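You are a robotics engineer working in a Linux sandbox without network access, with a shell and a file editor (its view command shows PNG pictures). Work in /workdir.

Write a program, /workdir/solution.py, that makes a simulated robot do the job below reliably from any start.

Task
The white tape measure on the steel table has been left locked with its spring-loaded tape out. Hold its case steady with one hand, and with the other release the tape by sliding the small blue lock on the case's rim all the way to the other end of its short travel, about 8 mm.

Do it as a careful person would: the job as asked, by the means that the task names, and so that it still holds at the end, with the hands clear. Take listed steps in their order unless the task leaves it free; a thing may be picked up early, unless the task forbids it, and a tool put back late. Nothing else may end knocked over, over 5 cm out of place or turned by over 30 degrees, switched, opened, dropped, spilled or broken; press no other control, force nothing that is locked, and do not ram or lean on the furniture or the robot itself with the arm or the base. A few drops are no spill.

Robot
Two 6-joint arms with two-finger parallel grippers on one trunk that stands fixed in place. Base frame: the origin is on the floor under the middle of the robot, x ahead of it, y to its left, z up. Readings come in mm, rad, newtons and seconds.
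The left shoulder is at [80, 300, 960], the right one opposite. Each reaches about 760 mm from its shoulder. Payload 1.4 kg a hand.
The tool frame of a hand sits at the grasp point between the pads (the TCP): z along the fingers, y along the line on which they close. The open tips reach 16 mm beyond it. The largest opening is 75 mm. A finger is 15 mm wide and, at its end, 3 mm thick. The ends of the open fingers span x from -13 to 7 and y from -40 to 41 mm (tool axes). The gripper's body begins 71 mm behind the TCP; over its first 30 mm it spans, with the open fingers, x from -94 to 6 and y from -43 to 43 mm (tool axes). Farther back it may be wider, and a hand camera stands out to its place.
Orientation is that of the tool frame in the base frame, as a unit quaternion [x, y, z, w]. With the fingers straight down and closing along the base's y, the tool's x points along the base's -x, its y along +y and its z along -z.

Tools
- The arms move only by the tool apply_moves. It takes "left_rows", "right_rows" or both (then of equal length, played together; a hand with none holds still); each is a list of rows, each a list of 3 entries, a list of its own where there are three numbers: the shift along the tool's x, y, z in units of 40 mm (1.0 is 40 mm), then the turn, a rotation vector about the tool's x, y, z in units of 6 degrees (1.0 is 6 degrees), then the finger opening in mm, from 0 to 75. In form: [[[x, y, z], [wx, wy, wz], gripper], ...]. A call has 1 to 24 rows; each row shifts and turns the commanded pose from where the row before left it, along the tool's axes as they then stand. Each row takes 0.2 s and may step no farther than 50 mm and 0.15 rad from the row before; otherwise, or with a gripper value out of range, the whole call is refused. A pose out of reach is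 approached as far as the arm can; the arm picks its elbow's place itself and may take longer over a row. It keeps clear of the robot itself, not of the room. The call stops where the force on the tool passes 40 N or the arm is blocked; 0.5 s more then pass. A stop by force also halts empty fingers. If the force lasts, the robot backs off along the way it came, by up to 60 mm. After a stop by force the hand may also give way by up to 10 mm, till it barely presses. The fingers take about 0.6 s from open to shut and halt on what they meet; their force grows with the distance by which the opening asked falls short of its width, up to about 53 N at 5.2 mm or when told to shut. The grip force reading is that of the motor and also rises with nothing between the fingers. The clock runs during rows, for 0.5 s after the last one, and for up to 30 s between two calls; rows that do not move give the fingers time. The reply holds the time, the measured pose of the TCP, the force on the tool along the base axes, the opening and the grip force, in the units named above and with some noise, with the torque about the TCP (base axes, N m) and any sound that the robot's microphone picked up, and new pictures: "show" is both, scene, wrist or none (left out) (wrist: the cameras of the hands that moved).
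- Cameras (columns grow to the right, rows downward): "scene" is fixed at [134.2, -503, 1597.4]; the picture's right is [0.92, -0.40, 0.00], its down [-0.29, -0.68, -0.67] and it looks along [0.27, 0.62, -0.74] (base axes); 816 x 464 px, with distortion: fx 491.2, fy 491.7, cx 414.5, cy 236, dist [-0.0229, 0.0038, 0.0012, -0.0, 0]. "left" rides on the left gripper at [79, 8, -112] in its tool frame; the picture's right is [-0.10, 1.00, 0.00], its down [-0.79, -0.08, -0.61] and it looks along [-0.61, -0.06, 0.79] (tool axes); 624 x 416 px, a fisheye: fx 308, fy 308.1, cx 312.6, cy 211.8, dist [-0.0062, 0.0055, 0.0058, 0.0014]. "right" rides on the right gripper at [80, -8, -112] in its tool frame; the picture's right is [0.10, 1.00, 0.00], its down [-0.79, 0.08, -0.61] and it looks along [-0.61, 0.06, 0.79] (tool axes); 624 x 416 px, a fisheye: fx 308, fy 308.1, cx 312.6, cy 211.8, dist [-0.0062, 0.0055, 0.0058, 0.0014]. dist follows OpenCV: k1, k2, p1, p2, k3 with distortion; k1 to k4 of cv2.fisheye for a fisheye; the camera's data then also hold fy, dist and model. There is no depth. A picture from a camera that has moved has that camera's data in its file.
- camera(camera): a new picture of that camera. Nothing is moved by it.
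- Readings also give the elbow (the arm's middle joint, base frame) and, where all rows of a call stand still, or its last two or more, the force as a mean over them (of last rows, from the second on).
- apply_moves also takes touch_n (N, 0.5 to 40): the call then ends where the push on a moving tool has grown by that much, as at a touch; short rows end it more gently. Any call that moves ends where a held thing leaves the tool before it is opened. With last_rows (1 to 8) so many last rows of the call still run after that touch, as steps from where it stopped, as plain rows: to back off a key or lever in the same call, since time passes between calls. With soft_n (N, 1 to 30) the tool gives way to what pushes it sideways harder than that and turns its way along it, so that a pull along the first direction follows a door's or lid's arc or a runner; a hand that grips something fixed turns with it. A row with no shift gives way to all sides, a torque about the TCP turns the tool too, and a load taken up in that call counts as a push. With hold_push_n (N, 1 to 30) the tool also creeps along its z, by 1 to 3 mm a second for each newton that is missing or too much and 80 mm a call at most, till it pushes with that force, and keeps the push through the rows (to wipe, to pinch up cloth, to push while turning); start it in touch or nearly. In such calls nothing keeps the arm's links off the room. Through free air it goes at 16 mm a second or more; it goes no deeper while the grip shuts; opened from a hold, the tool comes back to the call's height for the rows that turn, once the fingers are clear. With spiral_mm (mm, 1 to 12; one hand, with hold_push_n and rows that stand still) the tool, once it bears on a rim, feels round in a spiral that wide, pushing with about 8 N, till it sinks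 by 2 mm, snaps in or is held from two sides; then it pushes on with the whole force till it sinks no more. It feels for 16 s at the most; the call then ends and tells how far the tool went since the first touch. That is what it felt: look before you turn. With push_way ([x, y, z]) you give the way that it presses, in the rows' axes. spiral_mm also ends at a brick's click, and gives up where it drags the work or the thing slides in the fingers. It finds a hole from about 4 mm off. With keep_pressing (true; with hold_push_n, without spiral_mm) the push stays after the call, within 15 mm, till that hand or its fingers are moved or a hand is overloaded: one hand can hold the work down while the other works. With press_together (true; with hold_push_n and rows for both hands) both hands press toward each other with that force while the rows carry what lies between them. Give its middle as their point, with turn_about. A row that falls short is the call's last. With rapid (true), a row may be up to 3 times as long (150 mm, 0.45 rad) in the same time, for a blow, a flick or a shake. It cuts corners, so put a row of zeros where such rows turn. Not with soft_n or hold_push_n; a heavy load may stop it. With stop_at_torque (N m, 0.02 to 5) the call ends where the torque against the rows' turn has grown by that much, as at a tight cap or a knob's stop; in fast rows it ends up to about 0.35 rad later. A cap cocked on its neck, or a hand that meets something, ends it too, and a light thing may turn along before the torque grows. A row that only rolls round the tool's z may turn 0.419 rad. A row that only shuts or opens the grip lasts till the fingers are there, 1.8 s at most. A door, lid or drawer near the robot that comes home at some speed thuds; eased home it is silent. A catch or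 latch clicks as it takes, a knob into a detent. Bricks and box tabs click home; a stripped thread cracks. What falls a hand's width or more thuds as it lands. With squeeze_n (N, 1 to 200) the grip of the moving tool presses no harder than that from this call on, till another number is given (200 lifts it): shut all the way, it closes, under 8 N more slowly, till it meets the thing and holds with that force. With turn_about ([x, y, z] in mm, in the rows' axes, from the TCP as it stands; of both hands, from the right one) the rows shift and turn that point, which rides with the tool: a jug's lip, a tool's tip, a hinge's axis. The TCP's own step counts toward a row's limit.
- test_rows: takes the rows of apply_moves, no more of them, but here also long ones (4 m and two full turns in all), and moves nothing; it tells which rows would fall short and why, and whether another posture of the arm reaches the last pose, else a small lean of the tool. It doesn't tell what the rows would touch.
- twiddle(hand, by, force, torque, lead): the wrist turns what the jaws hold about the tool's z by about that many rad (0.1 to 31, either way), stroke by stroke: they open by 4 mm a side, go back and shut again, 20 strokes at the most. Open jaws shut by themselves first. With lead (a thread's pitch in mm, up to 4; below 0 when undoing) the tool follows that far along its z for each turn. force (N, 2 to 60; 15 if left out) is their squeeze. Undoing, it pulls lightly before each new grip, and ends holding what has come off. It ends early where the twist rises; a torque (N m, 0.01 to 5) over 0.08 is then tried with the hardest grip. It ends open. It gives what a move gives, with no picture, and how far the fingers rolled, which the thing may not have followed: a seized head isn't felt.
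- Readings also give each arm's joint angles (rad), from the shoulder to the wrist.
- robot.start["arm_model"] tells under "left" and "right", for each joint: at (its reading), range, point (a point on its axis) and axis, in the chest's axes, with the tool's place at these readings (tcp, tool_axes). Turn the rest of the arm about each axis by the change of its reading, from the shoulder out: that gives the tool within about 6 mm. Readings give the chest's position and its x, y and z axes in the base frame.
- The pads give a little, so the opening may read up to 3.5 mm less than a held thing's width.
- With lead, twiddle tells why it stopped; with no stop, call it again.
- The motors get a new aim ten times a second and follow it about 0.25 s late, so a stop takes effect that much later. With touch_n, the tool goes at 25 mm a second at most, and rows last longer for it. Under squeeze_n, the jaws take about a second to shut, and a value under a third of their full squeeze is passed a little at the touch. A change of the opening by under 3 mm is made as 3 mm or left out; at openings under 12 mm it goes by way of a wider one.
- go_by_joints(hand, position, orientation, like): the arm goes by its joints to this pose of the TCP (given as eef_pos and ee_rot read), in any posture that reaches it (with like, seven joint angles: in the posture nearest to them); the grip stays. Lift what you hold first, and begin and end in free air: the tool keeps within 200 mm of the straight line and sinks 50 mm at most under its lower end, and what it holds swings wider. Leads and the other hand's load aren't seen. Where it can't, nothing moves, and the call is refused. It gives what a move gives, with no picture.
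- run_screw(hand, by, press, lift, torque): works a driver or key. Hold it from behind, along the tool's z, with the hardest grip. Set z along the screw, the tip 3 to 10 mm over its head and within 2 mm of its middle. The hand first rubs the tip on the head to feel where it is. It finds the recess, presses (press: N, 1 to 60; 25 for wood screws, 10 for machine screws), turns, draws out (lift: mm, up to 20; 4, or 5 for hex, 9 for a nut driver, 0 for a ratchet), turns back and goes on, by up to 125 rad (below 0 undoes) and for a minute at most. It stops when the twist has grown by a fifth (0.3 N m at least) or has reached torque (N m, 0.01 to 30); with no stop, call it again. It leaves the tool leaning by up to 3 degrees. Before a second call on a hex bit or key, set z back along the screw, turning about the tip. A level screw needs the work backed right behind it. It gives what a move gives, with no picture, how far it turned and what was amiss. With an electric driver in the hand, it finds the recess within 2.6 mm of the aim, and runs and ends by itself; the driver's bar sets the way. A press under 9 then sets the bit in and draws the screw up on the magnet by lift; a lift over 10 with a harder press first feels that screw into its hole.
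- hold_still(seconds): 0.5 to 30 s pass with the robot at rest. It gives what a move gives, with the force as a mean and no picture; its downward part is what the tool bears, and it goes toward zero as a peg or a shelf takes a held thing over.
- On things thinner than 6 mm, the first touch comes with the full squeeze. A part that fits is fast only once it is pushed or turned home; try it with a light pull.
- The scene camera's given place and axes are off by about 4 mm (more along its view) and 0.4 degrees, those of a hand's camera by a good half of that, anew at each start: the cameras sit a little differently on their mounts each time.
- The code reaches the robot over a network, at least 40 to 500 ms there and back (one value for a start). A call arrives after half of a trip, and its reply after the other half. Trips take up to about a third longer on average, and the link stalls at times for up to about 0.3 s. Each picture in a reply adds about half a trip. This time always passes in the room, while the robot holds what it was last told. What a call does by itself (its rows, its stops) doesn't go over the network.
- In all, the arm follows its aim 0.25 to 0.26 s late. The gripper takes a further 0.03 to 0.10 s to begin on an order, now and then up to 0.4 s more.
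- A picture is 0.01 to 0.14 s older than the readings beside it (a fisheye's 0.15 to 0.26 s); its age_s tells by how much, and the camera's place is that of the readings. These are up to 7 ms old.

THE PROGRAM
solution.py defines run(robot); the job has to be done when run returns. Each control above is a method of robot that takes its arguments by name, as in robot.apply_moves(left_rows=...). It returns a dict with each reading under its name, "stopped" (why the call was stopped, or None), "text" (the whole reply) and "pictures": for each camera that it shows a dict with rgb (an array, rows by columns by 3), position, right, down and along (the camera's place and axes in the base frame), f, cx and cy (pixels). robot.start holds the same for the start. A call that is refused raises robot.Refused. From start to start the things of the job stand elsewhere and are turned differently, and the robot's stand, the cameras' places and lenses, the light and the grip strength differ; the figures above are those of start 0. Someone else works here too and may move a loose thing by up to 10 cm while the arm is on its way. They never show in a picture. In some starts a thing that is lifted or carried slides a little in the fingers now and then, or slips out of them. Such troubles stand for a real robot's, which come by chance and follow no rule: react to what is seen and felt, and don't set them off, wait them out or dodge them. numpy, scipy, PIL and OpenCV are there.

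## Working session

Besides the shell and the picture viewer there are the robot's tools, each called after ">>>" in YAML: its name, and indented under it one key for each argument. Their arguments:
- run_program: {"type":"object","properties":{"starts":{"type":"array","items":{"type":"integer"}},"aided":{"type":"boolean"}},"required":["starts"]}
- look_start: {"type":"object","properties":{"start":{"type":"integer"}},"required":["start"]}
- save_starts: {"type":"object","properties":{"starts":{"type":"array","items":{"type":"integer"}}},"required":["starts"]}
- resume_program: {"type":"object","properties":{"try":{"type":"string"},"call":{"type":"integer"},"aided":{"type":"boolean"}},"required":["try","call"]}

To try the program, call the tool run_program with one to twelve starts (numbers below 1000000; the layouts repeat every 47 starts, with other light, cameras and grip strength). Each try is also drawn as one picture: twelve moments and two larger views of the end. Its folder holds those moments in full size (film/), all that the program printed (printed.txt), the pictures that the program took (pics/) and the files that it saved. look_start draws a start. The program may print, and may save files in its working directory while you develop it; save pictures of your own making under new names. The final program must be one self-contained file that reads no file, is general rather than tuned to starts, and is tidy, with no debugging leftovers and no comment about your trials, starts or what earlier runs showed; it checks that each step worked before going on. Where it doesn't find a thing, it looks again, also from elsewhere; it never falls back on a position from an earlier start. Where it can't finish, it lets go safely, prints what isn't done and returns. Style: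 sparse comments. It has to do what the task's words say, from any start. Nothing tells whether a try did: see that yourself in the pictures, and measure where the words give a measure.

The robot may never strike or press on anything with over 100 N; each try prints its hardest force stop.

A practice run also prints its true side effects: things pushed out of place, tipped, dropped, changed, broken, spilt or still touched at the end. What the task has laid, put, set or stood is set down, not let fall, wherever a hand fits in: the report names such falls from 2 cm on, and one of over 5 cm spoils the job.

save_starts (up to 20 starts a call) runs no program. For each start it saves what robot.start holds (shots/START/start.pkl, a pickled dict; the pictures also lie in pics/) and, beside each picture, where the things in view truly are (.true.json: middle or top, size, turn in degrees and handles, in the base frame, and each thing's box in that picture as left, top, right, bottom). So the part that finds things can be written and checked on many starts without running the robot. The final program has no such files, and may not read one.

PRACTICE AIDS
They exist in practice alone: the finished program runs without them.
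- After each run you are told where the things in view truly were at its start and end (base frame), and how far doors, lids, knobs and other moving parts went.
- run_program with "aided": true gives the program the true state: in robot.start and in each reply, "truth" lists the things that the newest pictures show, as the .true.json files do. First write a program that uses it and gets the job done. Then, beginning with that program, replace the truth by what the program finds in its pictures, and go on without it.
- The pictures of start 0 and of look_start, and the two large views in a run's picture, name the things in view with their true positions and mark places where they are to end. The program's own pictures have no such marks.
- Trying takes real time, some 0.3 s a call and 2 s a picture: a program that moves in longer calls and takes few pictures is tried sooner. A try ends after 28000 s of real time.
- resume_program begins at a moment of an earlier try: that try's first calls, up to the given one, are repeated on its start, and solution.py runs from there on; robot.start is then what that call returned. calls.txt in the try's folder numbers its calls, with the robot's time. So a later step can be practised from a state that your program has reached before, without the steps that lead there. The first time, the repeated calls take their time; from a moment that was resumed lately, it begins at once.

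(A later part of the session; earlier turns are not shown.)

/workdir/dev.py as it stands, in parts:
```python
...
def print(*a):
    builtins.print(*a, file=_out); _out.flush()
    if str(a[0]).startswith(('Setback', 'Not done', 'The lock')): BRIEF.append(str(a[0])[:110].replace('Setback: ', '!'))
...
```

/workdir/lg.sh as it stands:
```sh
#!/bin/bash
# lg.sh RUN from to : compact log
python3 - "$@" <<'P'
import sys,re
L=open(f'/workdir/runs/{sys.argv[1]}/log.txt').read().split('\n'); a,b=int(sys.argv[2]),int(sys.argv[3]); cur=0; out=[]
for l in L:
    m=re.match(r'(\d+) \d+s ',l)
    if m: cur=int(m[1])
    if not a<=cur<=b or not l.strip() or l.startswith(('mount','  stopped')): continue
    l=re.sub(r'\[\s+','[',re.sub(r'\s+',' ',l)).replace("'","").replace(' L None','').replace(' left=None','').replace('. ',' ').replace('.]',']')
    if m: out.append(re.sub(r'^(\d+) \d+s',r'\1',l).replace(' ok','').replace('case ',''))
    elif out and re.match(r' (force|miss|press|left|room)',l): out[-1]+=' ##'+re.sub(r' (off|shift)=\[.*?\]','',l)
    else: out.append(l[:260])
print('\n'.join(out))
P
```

```bash
cd /workdir && ./lg.sh 025_start48 10 17 | cut -c1-200; echo; ./lg.sh 025_start53 4 60 | cut -c1-215 | grep -v first_look; echo; ./lg.sh 025_start47 15 40 | cut -c1-215
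```

```text
10 r pinch 100 46 [561.2 -106.3 886.4] -93.0 tilt [-3.6 0.1] tip [15.9 57.9 69.1] F [-0 -7 0] | [561.0, -106.0] -94.0 lock 8.0
 slide right {cost: 1.92, p: [28.96, 46.27, 7.46], q: [0.02, 1.11, 0.87, 0.59, 0.53, 0.48], opening: 34.35, overlap: 4.47, lift: 0.0} z [-0.88 0.19 -0.44] x [-0.17 -0.98 -0.08] ## room=28.9
11 r pinch 103 48 [561.3 -106.6 886.1] -93.1 tilt [-3.5 0.1] tip [15.3 57.3 70.6] F [0 -6 -0] | [561.0, -106.0] -94.0 lock 8.0
12 r pinch 119 48 [559.4 -106.2 886.8] -93.1 tilt [-3.6 0.2] tip [34.7 54.5 33.7] F [2 1 -2] | [561.0, -106.0] -94.0 lock 8.0 ## miss=[0.2 3.8 23.5]
13 r pinch 112 33 [557.7 -106.1 886.3] -93.0 tilt [-3.5 0.2] tip [33.7 52.8 10.6] F [2 6 -1] | [561.0, -106.0] -94.0 lock 8.0
14 r pinch 113 34 [557.9 -105.9 886.6] -92.9 tilt [-3.5 -0 ] tip [35.1 49.8 8.3] F [2 7 -0] | [561.0, -106.0] -94.0 lock 8.0
15 r pinch 116 37 [558.1 -106.5 885.7] -92.9 tilt [-3.5 0.1] tip [35.4 51.3 13 ] F [2 5 0] | [561.0, -106.0] -94.0 lock 8.0
16 r pinch 101 24 [557.9 -105.5 886.6] -92.8 tilt [-3.6 -0.2] tip [34.6 48.9 5.9] F [0 5 -1] | [561.0, -106.0] -94.0 lock 8.0
Setback: the right hand doesnt settle where it should.
17 r withdraw 113 41 [559.5 -109.1 885.6] -93.2 tilt [-3.4 0.1] tip [51.4 51.9 19.1] F [1 5 0] | [561.0, -106.0] -94.0 lock 8.0


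4 r hold 132 39 [628.2 -45 907.1] 4.4 tilt [-4.1 -2 ] tip [-17.8 25.1 89.2] F [6 -0 -1] L 8.0 | [627.0, -58.0] 6.0 lock 8.0
5 r hold 114 27 [625.8 -45.5 904.4] 4.5 tilt [-4.1 -1.9] tip [-17.6 24.4 48.6] F [-1 -0 -0] L 8.25 | [627.0, -58.0] 6.0 lock 8.0
6 r hold 80 19 [624.5 -45.4 903.1] 4.6 tilt [-3.9 -1.9] tip [-20.2 24.2 33.7] F [0 0 2] | [627.0, -58.0] 6.0 lock 8.0
7 r hold 65 0 [623 -46.9 900.6] 4.4 tilt [-3.6 -1.4] tip [-21.9 23.5 20.6] F [-4 -1 2] | [627.0, -58.0] 6.0 lock 8.0 ## press=4.0 miss=[0.7 -0.2 -1.6] lag=29.0
8 r hold 68 0 [623.5 -48 898.7] 4.1 tilt [-3.5 -1.1] tip [-22.1 23.5 20.6] F [5 1 9] | [627.0, -58.0] 6.0 lock 8.0 ## press=9.2 miss=[0.6 -0.3 -1.7] lag=74.3
9 r hold 65 0 [623.7 -47.9 898.8] 4.1 tilt [-3.5 -1.1] tip [-22.1 23.5 20.6] F [4 0 8] | [627.0, -58.0] 6.0 lock 8.0 ## press=9.1 miss=[0.5 -0.3 -1.6] lag=75.1
10 l pinch 74 36 [621.8 -55.4 882.4] 3.5 tilt [2.5 -0.3] tip [20.7 45.3 68.8] F [-2 0 1] | [627.0, -58.0] 6.0 lock 8.0
 slide left {cost: 1.94, p: [9.27, 53.42, 9.15], q: [0.35, 1.06, 0.86, 0.63, 1.25, 1.95], opening: 37.97, overlap: 4.24, lift: 0.0} z [0.4 -0.51 -0.77] x [-0.23 -0.86 0.45] ## room=20.3
11 l pinch 79 38 [622.4 -55.3 882.8] 3.4 tilt [2.4 -0.4] tip [17.1 45.7 62.1] F [5 -2 0] L 9.75 | [627.0, -58.0] 6.0 lock 8.0
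12 l pinch 83 37 [622.1 -57.6 883.7] 3.2 tilt [2 0.2] tip [9.6 61 34.3] F [-4 3 -0] | [627.0, -58.0] 6.0 lock 8.0 ## miss=[1.6 1.2 22.7]
13 l pinch 88 34 [622.7 -57 882 ] 3.3 tilt [2.4 0.2] tip [6.7 60.2 11.3] F [-7 4 -1] L 6.75 | [627.0, -58.0] 6.0 lock 8.0 ## miss=[-1.3 0.3 -0.3]
14 l pinch 81 35 [624.2 -56.7 882.8] 3.4 tilt [2.2 0.2] tip [12.1 45.6 -3.3] F [-4 2 1] L 7.25 | [627.0, -58.0] 6.0 lock 8.0
15 l pinch 80 36 [624.5 -56 882.6] 3.5 tilt [2.1 0 ] tip [15.1 44.9 -2.6] F [-8 3 -1] L 7.25 | [627.0, -58.0] 6.0 lock 8.0 ## miss=[-0.5 -0.4 0.5]
16 l pinch 79 35 [624.7 -55.9 882.9] 3.5 tilt [1.9 -0 ] tip [16.2 45.2 -2.9] F [-4 2 1] L 7.75 | [627.0, -58.0] 6.0 lock 8.0 ## miss=[0.6 -0.2 0.2] width=27.8 expected=28.0
17 l slide 71 35 [624.2 -56.7 882.1] 3.2 tilt [1.8 0.4] tip [15.3 45.8 -1 ] F [2 1 1] L 8.25 | [627.0, -58.0] 6.0 lock 8.0 ## force=2 weight=0.0 gone=0.2 left=8.25 lag=12.2 width=27.3
18 l slide 74 36 [623.3 -56.7 882.5] 3.3 tilt [1.9 0.2] tip [15.6 45.6 -1.5] F [7 -0 1] L 8.25 | [627.0, -58.0] 6.0 lock 7.9 ## force=3.0 weight=0.0 gone=0.1 left=8.25 lag=19.3 width=27.3
19 l slide 69 34 [622.8 -56.5 881.5] 3.1 tilt [1.9 0 ] tip [15.1 46 -0.5] F [7 -1 5] L 8.25 | [627.0, -58.0] 6.0 lock 7.9 ## force=4.0 weight=2.5 gone=0.3 left=8.25 lag=44.8 width=27.0
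20 l slide 73 36 [621.5 -57 880.8] 3.2 tilt [2 -0.2] tip [14.4 45.9 -0.9] F [2 2 3] L 6.75 | [627.0, -58.0] 6.0 lock 6.8 ## force=5.0 weight=4.5 gone=1.2 left=6.75 lag=66.6 width=27.0
21 l slide 74 35 [621.2 -56.8 880.1] 3.2 tilt [2.2 -0.3] tip [14.4 45.8 -1.1] F [3 0 5] L 6.75 | [627.0, -58.0] 6.0 lock 6.7 ## force=5.0 weight=4.5 gone=1.3 left=6.75 lag=66.1 width=27.0
22 l slide 77 35 [620.7 -56.6 879.2] 3.2 tilt [2.3 -0.4] tip [14.3 45.8 -1 ] F [8 1 7] L 6.75 | [627.0, -58.0] 6.0 lock 6.6 ## force=6.0 weight=4.5 gone=1.4 left=6.75 lag=70.3 width=27.0
23 l slide 77 35 [619.8 -56.5 878.6] 3.1 tilt [2.6 -0.4] tip [12.8 45.9 -1.1] F [5 2 7] L 5.0 | [627.0, -58.0] 6.0 lock 5.1 ## force=7.0 weight=4.5 gone=2.9 left=5.0 lag=73.8 width=27.0
24 l slide 80 34 [619.9 -56.4 878.9] 3.1 tilt [2.6 -0.5] tip [12.2 45.9 -1.1] F [8 0 7] L 4.5 | [627.0, -58.0] 6.0 lock 4.5 ## force=7.0 weight=4.5 gone=3.5 left=4.5 lag=74.4 width=27.0
25 l slide 81 34 [620.1 -56.9 879.2] 3.2 tilt [2.6 -0.1] tip [7.6 46.1 -0.7] F [0 3 4] L -0.5 | [627.0, -58.0] 6.0 lock -0.0 ## force=8.0 weight=4.5 gone=8.1 left=-0.5 lag=74.3 width=26.7
26 l slide 86 35 [619.5 -56.7 878.6] 3.2 tilt [2.8 -0.2] tip [7.6 46 -0.9] F [7 1 5] L -0.5 | [627.0, -58.0] 6.0 lock -0.0 ## force=8.0 weight=4.5 gone=8.0 left=-0.5 lag=75.7 width=27.0
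27 l slide 86 34 [619.9 -56.4 879.3] 3.3 tilt [2.9 -0.3] tip [7.7 45.9 -1.1] F [5 1 4] L -0.5 | [627.0, -58.0] 6.0 lock -0.0 ## force=9.0 weight=4.5 gone=7.9 left=-0.5 lag=77.2 width=27.0
 > stopped in row 8 (left hand): the held thing left the tool; the commanded pose is now the measured one
Setback: the left arm was held up: stopped in row 8 (left hand): the held thing left the tool; the commanded pose is now the measured one.
 cost=5.6
 cost=5.0
 hold right {room: 22.87, cost: 2.12, p: [-5.86, -13.88, 31.9], q: [0.16, 0.97, 1.02, 0.35, 0.83, 1.06], foot: [-6.0, -3.0, 16.0], press: 12.1, point: [4.0, -6.0, 20.0], opening: 0.0} z [0.35 0.76 -0.55] x [-0.87 0.
 slide left {cost: 2.54, p: [9.56, 50.27, 7.87], q: [0.41, 1.07, 0.81, 0.6, 1.51, 1.85], opening: 37.98, overlap: 4.5, lift: 1.26} z [0.59 -0.26 -0.77] x [-0.16 -0.97 0.21]
32 r hold 137 49 [631.9 -56.1 901.2] -2.6 tilt [-3.6 -1 ] tip [1.3 0.5 79.4] F [-6 -1 0] | [632.0, -64.0] -1.0 lock 1.3
33 r hold 146 49 [629 -52.8 900.5] -2.3 tilt [-3.8 -0.9] tip [2.1 -7.2 41.8] F [0 -0 1] | [632.0, -64.0] -1.0 lock 1.3
34 r hold 133 47 [628.1 -52.9 900.3] -2.6 tilt [-3.8 -0.6] tip [0.8 -2.5 41.3] F [3 -0 1] | [632.0, -64.0] -1.0 lock 1.3
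35 r hold 131 42 [627.9 -52.8 899.8] -2.5 tilt [-3.7 -0.8] tip [1.2 -2.3 36.6] F [-0 -0 2] | [632.0, -64.0] -1.0 lock 1.3
36 r hold 120 33 [627.5 -53.1 900 ] -2.6 tilt [-3.6 -0.8] tip [-0 -2.4 28.2] F [-3 -1 -0] | [632.0, -64.0] -1.0 lock 1.3
37 r hold 120 33 [627.5 -54.1 897.7] -2.5 tilt [-3.4 -0.7] tip [-0 -2.1 21.9] F [2 0 4] | [632.0, -64.0] -1.0 lock 1.3 ## press=4.0 miss=[0.1 -0.4 -1.2] lag=20.6
38 r hold 117 32 [627.7 -56.2 892.6] -2.9 tilt [-2.9 -0.2] tip [-0.1 -2.2 21.6] F [3 1 12] | [632.0, -64.0] -1.0 lock 1.3 ## press=12.0 miss=[0.1 -0.4 -1.5] lag=83.3
39 r hold 120 34 [627.6 -57.5 891.1] -2.8 tilt [-2.8 -0.1] tip [-0.1 -2.2 21.7] F [-4 0 12] | [632.0, -64.0] -1.0 lock 1.3 ## press=12.5 miss=[0.1 -0.5 -1.4] lag=90.8
40 l pinch 110 50 [627.5 -60.7 878.1] -4.0 tilt [2.6 -0.2] tip [22.3 47.8 65.8] F [-8 4 -2] L 1.5 | [632.0, -64.0] -1.0 lock 1.3
 slide left {cost: 2.48, p: [9.56, 50.27, 7.87], q: [0.41, 1.07, 0.82, 0.6, 1.51, 1.85], opening: 37.98, overlap: 4.5, lift: 1.26} z [0.59 -0.26 -0.77] x [-0.16 -0.97 0.21] ## room=22.0
41 l pinch 112 48 [627.5 -61.4 879.7] -4.1 tilt [2.4 -0.2] tip [21.7 46 63.1] F [5 -1 1] L 1.5 | [632.0, -64.0] -1.0 lock 1.3
42 l pinch 116 48 [627.5 -62.1 878.1] -4.1 tilt [2.6 -0.3] tip [7.7 56.8 32 ] F [-6 3 -1] L 1.5 | [632.0, -64.0] -1.0 lock 1.3 ## miss=[0.6 0.4 21 ]
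43 l pinch 109 46 [628.6 -62 878.2] -3.9 tilt [2.7 -0.4] tip [4.8 57.8 9.3] F [-7 3 -1] L 1.75 | [632.0, -64.0] -1.0 lock 1.3
44 l pinch 118 49 [628.7 -62.2 879.4] -4.1 tilt [2.6 -0.3] tip [6.4 56.6 10.7] F [-7 3 -0] L 2.25 | [632.0, -64.0] -1.0 lock 1.3 ## miss=[-0.8 0.2 -0.4]
45 l pinch 102 46 [630.2 -61.9 880.3] -4.0 tilt [2.6 -0.1] tip [16.8 45.6 -4.8] F [-9 4 -1] L 2.25 | [632.0, -64.0] -1.0 lock 1.3 ## miss=[-2.1 -0.5 -0.4]
46 l pinch 108 47 [630.7 -61.3 879.1] -5.2 tilt [2.6 -0.5] tip [13.7 45.3 -8.3] F [-2 -0 -0] L 2.5 | [632.0, -64.0] -3.0 lock 1.3 ## miss=[-5.2 -0.8 -4 ] width=29.0 expected=28.0
47 l slide 108 48 [629.8 -61.7 879 ] -5.4 tilt [2.8 -0.4] tip [13.6 45.2 -8.3] F [0 1 1] L 2.5 | [632.0, -64.0] -3.0 lock 1.3 ## force=2 weight=0.0 gone=0.1 left=2.5 lag=10.5 width=29.0
48 l slide 106 47 [629.6 -61.7 879.7] -5.4 tilt [2.8 -0.2] tip [13.5 45.4 -8.2] F [-1 1 0] L 2.5 | [632.0, -64.0] -3.0 lock 1.3 ## force=3.0 weight=0.0 gone=0.1 left=2.5 lag=17.3 width=29.0
49 l slide 102 47 [628.4 -62.5 878.8] -5.5 tilt [2.9 -0.4] tip [13.6 45.3 -8.3] F [8 -2 3] L 2.5 | [632.0, -64.0] -3.0 lock 1.2 ## force=4.0 weight=0.5 gone=0.2 left=2.5 lag=26.5 width=29.0
50 l slide 109 47 [627.9 -62.2 878.6] -5.6 tilt [2.9 -0.6] tip [13.2 45.2 -8.3] F [7 0 4] L 2.0 | [632.0, -64.0] -3.0 lock 1.0 ## force=5.0 weight=3.0 gone=0.5 left=2.0 lag=56.4 width=29.0
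51 l slide 110 44 [626.4 -61.6 876.2] -5.7 tilt [3.3 -0.8] tip [12.2 45.3 -8.3] F [8 0 5] L 1.25 | [632.0, -64.0] -3.0 lock -0.0 ## force=6.0 weight=4.2 gone=1.5 left=1.25 lag=71.2 width=29.0
52 l slide 110 46 [626.5 -61.6 876.1] -5.7 tilt [3.3 -0.8] tip [12.1 45.3 -8.3] F [7 0 5] L 1.25 | [632.0, -64.0] -3.0 lock -0.0 ## force=6.0 weight=4.2 gone=1.6 left=1.25 lag=71.6 width=29.0
53 l slide 110 46 [626 -61.4 875.7] -5.6 tilt [3.5 -0.8] tip [12.2 45.3 -8.2] F [3 0 3] L 1.25 | [632.0, -64.0] -2.0 lock -0.0 ## force=7.0 weight=4.2 gone=1.5 left=1.25 lag=75.7 width=29.0
54 l slide 109 46 [625.8 -61.3 875.5] -5.5 tilt [3.5 -0.7] tip [12.2 45.3 -8.3] F [10 -1 5] L 1.25 | [632.0, -64.0] -2.0 lock -0.0 ## force=8.0 weight=4.2 gone=1.5 left=1.25 lag=76.4 width=29.0
 > stopped in row 2 (left hand): the arm was blocked; the commanded pose is now the measured one
Setback: the left arm was held up: stopped in row 2 (left hand): the arm was blocked; the commanded pose is now the measured one.
55 l withdraw 117 50 [633.5 -58.5 880 ] -3.8 tilt [2.4 -0.1] tip [-4.2 55 5.8] F [7 -2 -0] L 0.75 | [635.0, -62.0] -1.0 lock 0.0 ## left=0.75
56 l check 139 51 [626.4 -63.5 877.8] -4.2 tilt [2.4 0.4] tip [-36 119.7 114.9] F [-3 1 -1] L -0.5 | [635.0, -62.0] -1.0 lock 0.0
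The lock is at the other end and the tape is released.

15 l pinch 40 12 [491.4 156.6 900.8] 118.3 tilt [-3.4 1.8] tip [12.5 43.9 -2.5] F [1 2 0] L 7.5 | [493.0, 166.0] 120.0 lock 7.3 ## miss=[-1.1 -0.9 -0.6] width=25.8 expected=26.3
16 l slide 41 13 [490.3 153.5 901.1] 117.9 tilt [-3.2 2 ] tip [12.5 43.6 -2.7] F [0 0 -1] L 7.5 | [493.0, 166.0] 120.0 lock 7.2 ## force=2 weight=0.0 gone=0.0 left=7.5 lag=15.5 width=25.8
17 l slide 41 11 [491.8 153.4 900.7] 117.4 tilt [-3 1.5] tip [11.9 45.4 -2.3] F [3 1 -1] L 6.5 | [493.0, 166.0] 120.0 lock 7.2 ## force=3.0 weight=0.0 gone=0.7 left=6.5 lag=22.4 width=25.8
18 l slide 41 16 [490.9 152.3 901 ] 117.3 tilt [-3.2 2.1] tip [12 44.2 -2.6] F [3 0 1] L 7.0 | [493.0, 166.0] 120.0 lock 7.1 ## force=4.0 weight=0.7 gone=0.5 left=7.0 lag=26.4 width=25.8
19 l slide 44 17 [490.4 151.9 900.6] 117.4 tilt [-3.3 2.1] tip [11.9 44.2 -2.5] F [4 0 3] L 7.0 | [493.0, 166.0] 120.0 lock 6.9 ## force=5.0 weight=3.2 gone=0.7 left=7.0 lag=23.5 width=25.8
20 l slide 41 14 [490.4 151.2 899.9] 117.9 tilt [-3.1 2.1] tip [12.2 44.1 -2.7] F [3 -0 4] L 7.0 | [493.0, 166.0] 120.0 lock 6.7 ## force=6.0 weight=5.7 gone=0.3 left=7.0 lag=24.6 width=25.8
21 l slide 40 12 [490.4 151.3 899.1] 118.0 tilt [-3.1 2 ] tip [11.6 45.3 -3.3] F [5 -1 5] L 6.5 | [493.0, 166.0] 120.0 lock 6.4 ## force=7.0 weight=8.2 gone=0.8 left=6.5 lag=27.9 width=25.8
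22 l slide 38 12 [489.7 150.8 899.4] 118.0 tilt [-3.1 2.4] tip [7.8 45.4 -4.7] F [6 -1 4] L 3.0 | [493.0, 166.0] 120.0 lock 2.5 ## force=8.0 weight=8.5 gone=4.2 left=3.0 lag=28.7 width=26.0
23 l slide 31 9 [489.3 150.2 899.3] 117.7 tilt [-3 2.5] tip [4.7 45.8 -5.3] F [8 0 4] L 0.0 | [493.0, 166.0] 120.0 lock -0.0 ## force=8.0 weight=8.5 gone=7.1 left=0.0 lag=28.9 width=26.0
24 l slide 35 12 [489.5 151 898.9] 117.7 tilt [-3.1 2.3] tip [4 46.8 -6 ] F [8 0 4] L -0.5 | [493.0, 166.0] 120.0 lock -0.0 ## force=8.0 weight=8.5 gone=7.7 left=-0.5 lag=31.2 width=26.0
25 l slide FAIL 25 5 [491 150.6 899.4] 117.7 tilt [-3.2 2.2] tip [3.4 48.4 -7.2] F [9 -1 3] | [493.0, 166.0] 120.0 lock -0.0
Setback: the tape measure isnt where it was.
 > stopped in row 3 (left hand): the held thing left the tool; the commanded pose is now the measured one
26 l withdraw 56 10 [490.6 147.6 898.7] 117.9 tilt [-2.9 2.8] tip [-18.4 86.4 11.9] F [-4 -2 0] | [493.0, 164.0] 121.0 lock 0.0

27 l check 142 56 [498.5 149.7 897.3] 118.6 tilt [-3.9 2.4] tip [26 68 86.3] F [3 1 -2] L 0.0 | [493.0, 164.0] 121.0 lock 0.0
The lock is at the other end and the tape is released.
```

```bash
cd /workdir && ./lg.sh 025_start46 3 70 | grep -vE "first_look| hold [0-9]| pinch [0-9]" | sed -E 's/ tilt \[[^]]*\]//; s/ L [-0-9.]+//' | cut -c1-200; python3 - <<'EOF'
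import pickle,numpy as np
np.set_printoptions(precision=1,suppress=True,linewidth=200)
M=pickle.load(open('/workdir/runs/025_start48/moves.pkl','rb'))
for h,q0,c0,q,c,got,sag in M[:10]:
    if h=='right': print('from',(q0-q)*1e3,'cmd',(c-q)*1e3,'got',(got-q)*1e3,'sag',sag*1e3)
EOF
sed -n '128,150p' runs/025_start53/calls.txt | tr '\n' ';'
```

```text
 cost=4.2
 hold right {room: 31.56, cost: 1.02, p: [-31.7, 21.6, 33.09], q: [0.11, 0.9, 1.07, 0.47, 1.1, 1.07], foot: [7.5, -3.0, 16.0], press: 11.06, point: [-20.0, 18.0, 20.0], opening: 0.0} z [0.43 -0.6 -0.6
 slide left {cost: 3.15, p: [31.05, 49.33, 6.34], q: [0.47, 0.94, 1.44, -0.26, 0.87, -1.96], opening: 32.79, overlap: 5.15, lift: 0.0} z [-0.92 -0.2 -0.34] x [0.18 -0.98 0.07]
 slide left {cost: 2.65, p: [31.05, 49.33, 6.34], q: [0.48, 0.97, 1.4, -0.26, 0.87, -1.95], opening: 32.79, overlap: 5.15, lift: 0.0} z [-0.92 -0.2 -0.34] x [0.18 -0.98 0.07] ## room=31.5
17 l slide 148 57 [663.6 -93.6 863.2] 97.5 tip [16.4 46.4 -1.6] F [2 -1 -0] | [651.0, -93.0] 97.0 lock 7.9 ## force=2 weight=0.0 gone=0.1 lag=13.7 width=20.5
18 l slide 153 56 [663.7 -93.5 863.3] 97.5 tip [16.3 46.4 -1.6] F [2 -1 -1] | [651.0, -93.0] 97.0 lock 7.8 ## force=3.0 weight=0.0 gone=0.2 lag=19.7 width=20.5
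19 l slide 147 57 [662.9 -93.8 862.4] 97.5 tip [16.2 46.4 -1.6] F [5 1 2] | [651.0, -93.0] 97.0 lock 7.7 ## force=4.0 weight=2.4 gone=0.7 lag=33.5 width=20.2
20 l slide 152 57 [662.2 -93.1 860.8] 97.6 tip [16.1 46.5 -1.6] F [5 -1 3] | [651.0, -93.0] 97.0 lock 7.6 ## force=5.0 weight=3.6 gone=0.7 lag=46.1 width=20.2
21 l slide 142 57 [660.2 -95.1 860.5] 101.3 tip [16.6 47.2 -1.5] F [7 3 3] | [649.0, -94.0] 101.0 lock 7.4 ## force=6.0 weight=3.6 gone=0.5 lag=44.2 width=20.2
22 l slide 140 58 [660.3 -94.9 861.8] 101.5 tip [16.5 47.2 -1.5] F [7 0 3] | [649.0, -94.0] 101.0 lock 7.3 ## force=7.0 weight=3.6 gone=0.5 lag=44.2 width=20.2
23 l slide 123 53 [656.1 -97.4 860.9] 107.7 tip [17.2 48.3 -1.5] F [6 -0 4] | [645.0, -96.0] 108.0 lock 7.2 ## force=8.0 weight=3.6 gone=-0.1 lag=38.5 width=20.2
Setback: the case slipped.
24 l withdraw 120 51 [659.6 -91.2 859.3] 108.5 tip [35.3 61.5 5.8] F [-4 -2 -1] | [645.0, -96.0] 108.0 lock 7.1

25 r check 118 53 [647.2 -100.4 877.6] 108.9 tip [64.5 112.2 115.9] F [-3 4 0] | [645.0, -96.0] 108.0 lock 7.1
Setback: the lock is 7 mm short of its stop.
 cost=5.2
 cost=4.1
 hold right {room: 26.72, cost: 1.48, p: [-31.96, 23.27, 32.27], q: [0.06, 0.97, 1.04, 0.35, 0.81, 0.71], foot: [7.5, -3.0, 16.0], press: 11.69, point: [-20.0, 18.0, 20.0], opening: 0.0} z [0.52 -0.69
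 slide left {cost: 2.44, p: [24.77, 48.87, 8.6], q: [0.59, 0.95, 1.16, 0.24, 1.22, -1.99], opening: 36.67, overlap: 5.12, lift: 0.0} z [-0.77 -0.16 -0.62] x [0.13 -0.99 0.1 ]
 slide left {cost: 2.43, p: [24.77, 48.87, 8.6], q: [0.59, 0.95, 1.17, 0.24, 1.22, -1.99], opening: 36.67, overlap: 5.12, lift: 0.0} z [-0.77 -0.16 -0.62] x [0.13 -0.99 0.1 ] ## room=23.6
44 l slide 130 58 [654.4 -93 865.5] 108.3 tip [11.9 47 -2.5] F [8 3 -1] | [645.0, -96.0] 108.0 lock 7.0 ## force=2 weight=0.0 gone=0.1 lag=13.6 width=26.6
45 l slide 134 58 [654.1 -93 865.9] 108.4 tip [11.9 47 -2.5] F [3 1 -0] | [645.0, -96.0] 108.0 lock 6.9 ## force=3.0 weight=0.0 gone=0.1 lag=20.0 width=26.6
46 l slide 135 60 [653.9 -93.4 866 ] 108.5 tip [11.8 47 -2.6] F [4 -0 1] | [645.0, -96.0] 108.0 lock 6.8 ## force=4.0 weight=1.0 gone=0.4 lag=21.2 width=26.2
47 l slide 132 59 [653.4 -92.9 865 ] 108.6 tip [11.8 47.1 -2.5] F [4 -1 4] | [645.0, -96.0] 108.0 lock 6.7 ## force=5.0 weight=3.5 gone=0.6 lag=35.3 width=26.2
48 l slide 134 59 [653 -93 863.6] 108.6 tip [11.6 47.1 -2.5] F [6 1 2] | [645.0, -96.0] 108.0 lock 6.5 ## force=6.0 weight=3.7 gone=0.8 lag=37.2 width=26.2
49 l slide 132 59 [652.5 -94.1 865.1] 108.6 tip [11.5 47.2 -2.4] F [8 -0 3] | [645.0, -96.0] 109.0 lock 6.4 ## force=7.0 weight=3.7 gone=0.9 lag=39.2 width=26.2
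50 l slide 129 60 [652.5 -94.3 865.2] 109.2 tip [11.1 47.4 -2.4] F [8 0 2] | [645.0, -96.0] 109.0 lock 6.0 ## force=8.0 weight=3.7 gone=1.3 lag=41.1 width=26.2
51 l slide 122 60 [650.3 -94.9 864.9] 114.6 tip [12.1 48.6 -2.5] F [12 1 1] | [643.0, -96.0] 115.0 lock 5.6 ## force=9.0 weight=3.7 gone=1.0 lag=38.7 width=25.3
52 l slide 122 59 [650.7 -94.9 866 ] 114.7 tip [11.8 48.6 -2.4] F [6 -2 3] | [643.0, -96.0] 115.0 lock 5.1 ## force=10.0 weight=3.7 gone=1.4 lag=35.3 width=25.3
53 l slide 119 59 [651 -95.1 866.1] 114.8 tip [11.2 48.6 -2.4] F [9 -0 2] | [643.0, -97.0] 115.0 lock 4.2 ## force=11.0 weight=3.7 gone=2.2 lag=38.8 width=25.0
54 l slide 120 58 [651 -94.8 866 ] 115.0 tip [11.1 48.7 -2.4] F [10 -0 2] | [643.0, -97.0] 115.0 lock 4.0 ## force=11.0 weight=3.7 gone=2.4 lag=39.2 width=25.0
55 l slide 119 58 [650.7 -96.1 866.9] 115.0 tip [10.1 48.7 -2.4] F [12 1 0] | [643.0, -97.0] 115.0 lock 3.1 ## force=12.0 weight=3.7 gone=3.3 lag=41.6 width=25.0
56 l slide 116 56 [650.1 -96.1 865.9] 115.1 tip [8.4 48.8 -2.4] F [12 1 1] | [643.0, -97.0] 115.0 lock 1.2 ## force=12.0 weight=3.7 gone=5.4 lag=40.9 width=24.6
57 l slide 120 60 [650.8 -95.8 866.3] 116.3 tip [7.6 49 -2.3] F [12 2 0] | [643.0, -97.0] 116.0 lock -0.0 ## force=12.0 weight=3.7 gone=6.4 lag=41.1 width=24.6
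58 l slide 119 59 [650.8 -96 865.5] 116.8 tip [7.7 49.1 -2.2] F [15 3 -1] | [643.0, -98.0] 117.0 lock -0.0 ## force=12.0 weight=3.7 gone=6.3 lag=39.5 width=24.6
Setback: the case slipped.
59 l withdraw 120 59 [652.4 -89.9 865.4] 118.9 tip [24.7 60.4 9.2] F [-7 -3 -1] | [642.0, -98.0] 118.0 lock 0.0

60 r check 125 55 [640.4 -93.1 877.9] 119.2 tip [3.4 116.8 119.1] F [2 4 -1] | [642.0, -98.0] 118.0 lock 0.0
The lock is at the other end and the tape is released.
from [  35.1 -107.6   77.1 -112.5   20.4   59.4] cmd [  3. -12.   8.  -6.   5.   3.] got [  0.1 -11.6  10.1   1.5  -1.6  -1.6] sag [0. 0. 0. 0. 0. 0.]
from [ -0.7 -37.6 -14.3  12.8  -2.2  -0.3] cmd [ 3.  -5.   1.9 -6.9  5.9  4. ] got [  1.3  -2.6   8.7 -15.2  -2.2   2.7] sag [-0.   7.  -6.1 -0.9  0.9  1. ]
from [ 1.1  5.6 -9.4 -7.3 -1.7  3.4] cmd [ 2.2 -3.5 -3.3  1.1  7.3  2.3] got [-0.9  5.6 -2.4  2.7 -3.7 -1.6] sag [ -0.8   8.5 -11.3   7.1   2.3  -0.7]
from [-0.9 -0.3  7.8 -3.4 -0.1 -0.7] cmd [ 2.8 -6.8 -1.8 -0.6  9.5  3.3] got [-2.9 -0.3 -6.2  5.6 -2.1 -2.7] sag [-0.2  5.2 -9.8  5.4  4.5  0.3]
from [-2.1 -2.  -4.9  4.7 -3.3 -0.7] cmd [ 4.5 -6.6  1.9 -3.9 10.7  4.9] got [  1.9  -6.   26.1 -19.3   1.7   6.3] sag [ 1.5  5.4 -6.1  2.1  5.7  1.9]
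128 135.6 s test_rows;129 136.7 s apply_moves;130 136.9 s test_rows;131 139.4 s apply_moves;132 139.6 s test_rows;133 140.7 s apply_moves;134 140.9 s test_rows;135 143.2 s apply_moves;136 143.4 s test_rows;137 148.1 s apply_moves;138 148.3 s test_rows;139 151.4 s apply_moves;140 151.6 s camera;141 152.1 s test_rows;142 156.6 s apply_moves;143 156.8 s test_rows;144 159.9 s apply_moves;145 160.1 s camera;146 160.5 s camera;147 165.7 s test_rows;148 170.3 s apply_moves;149 170.6 s camera;150 171.8 s test_rows;
```

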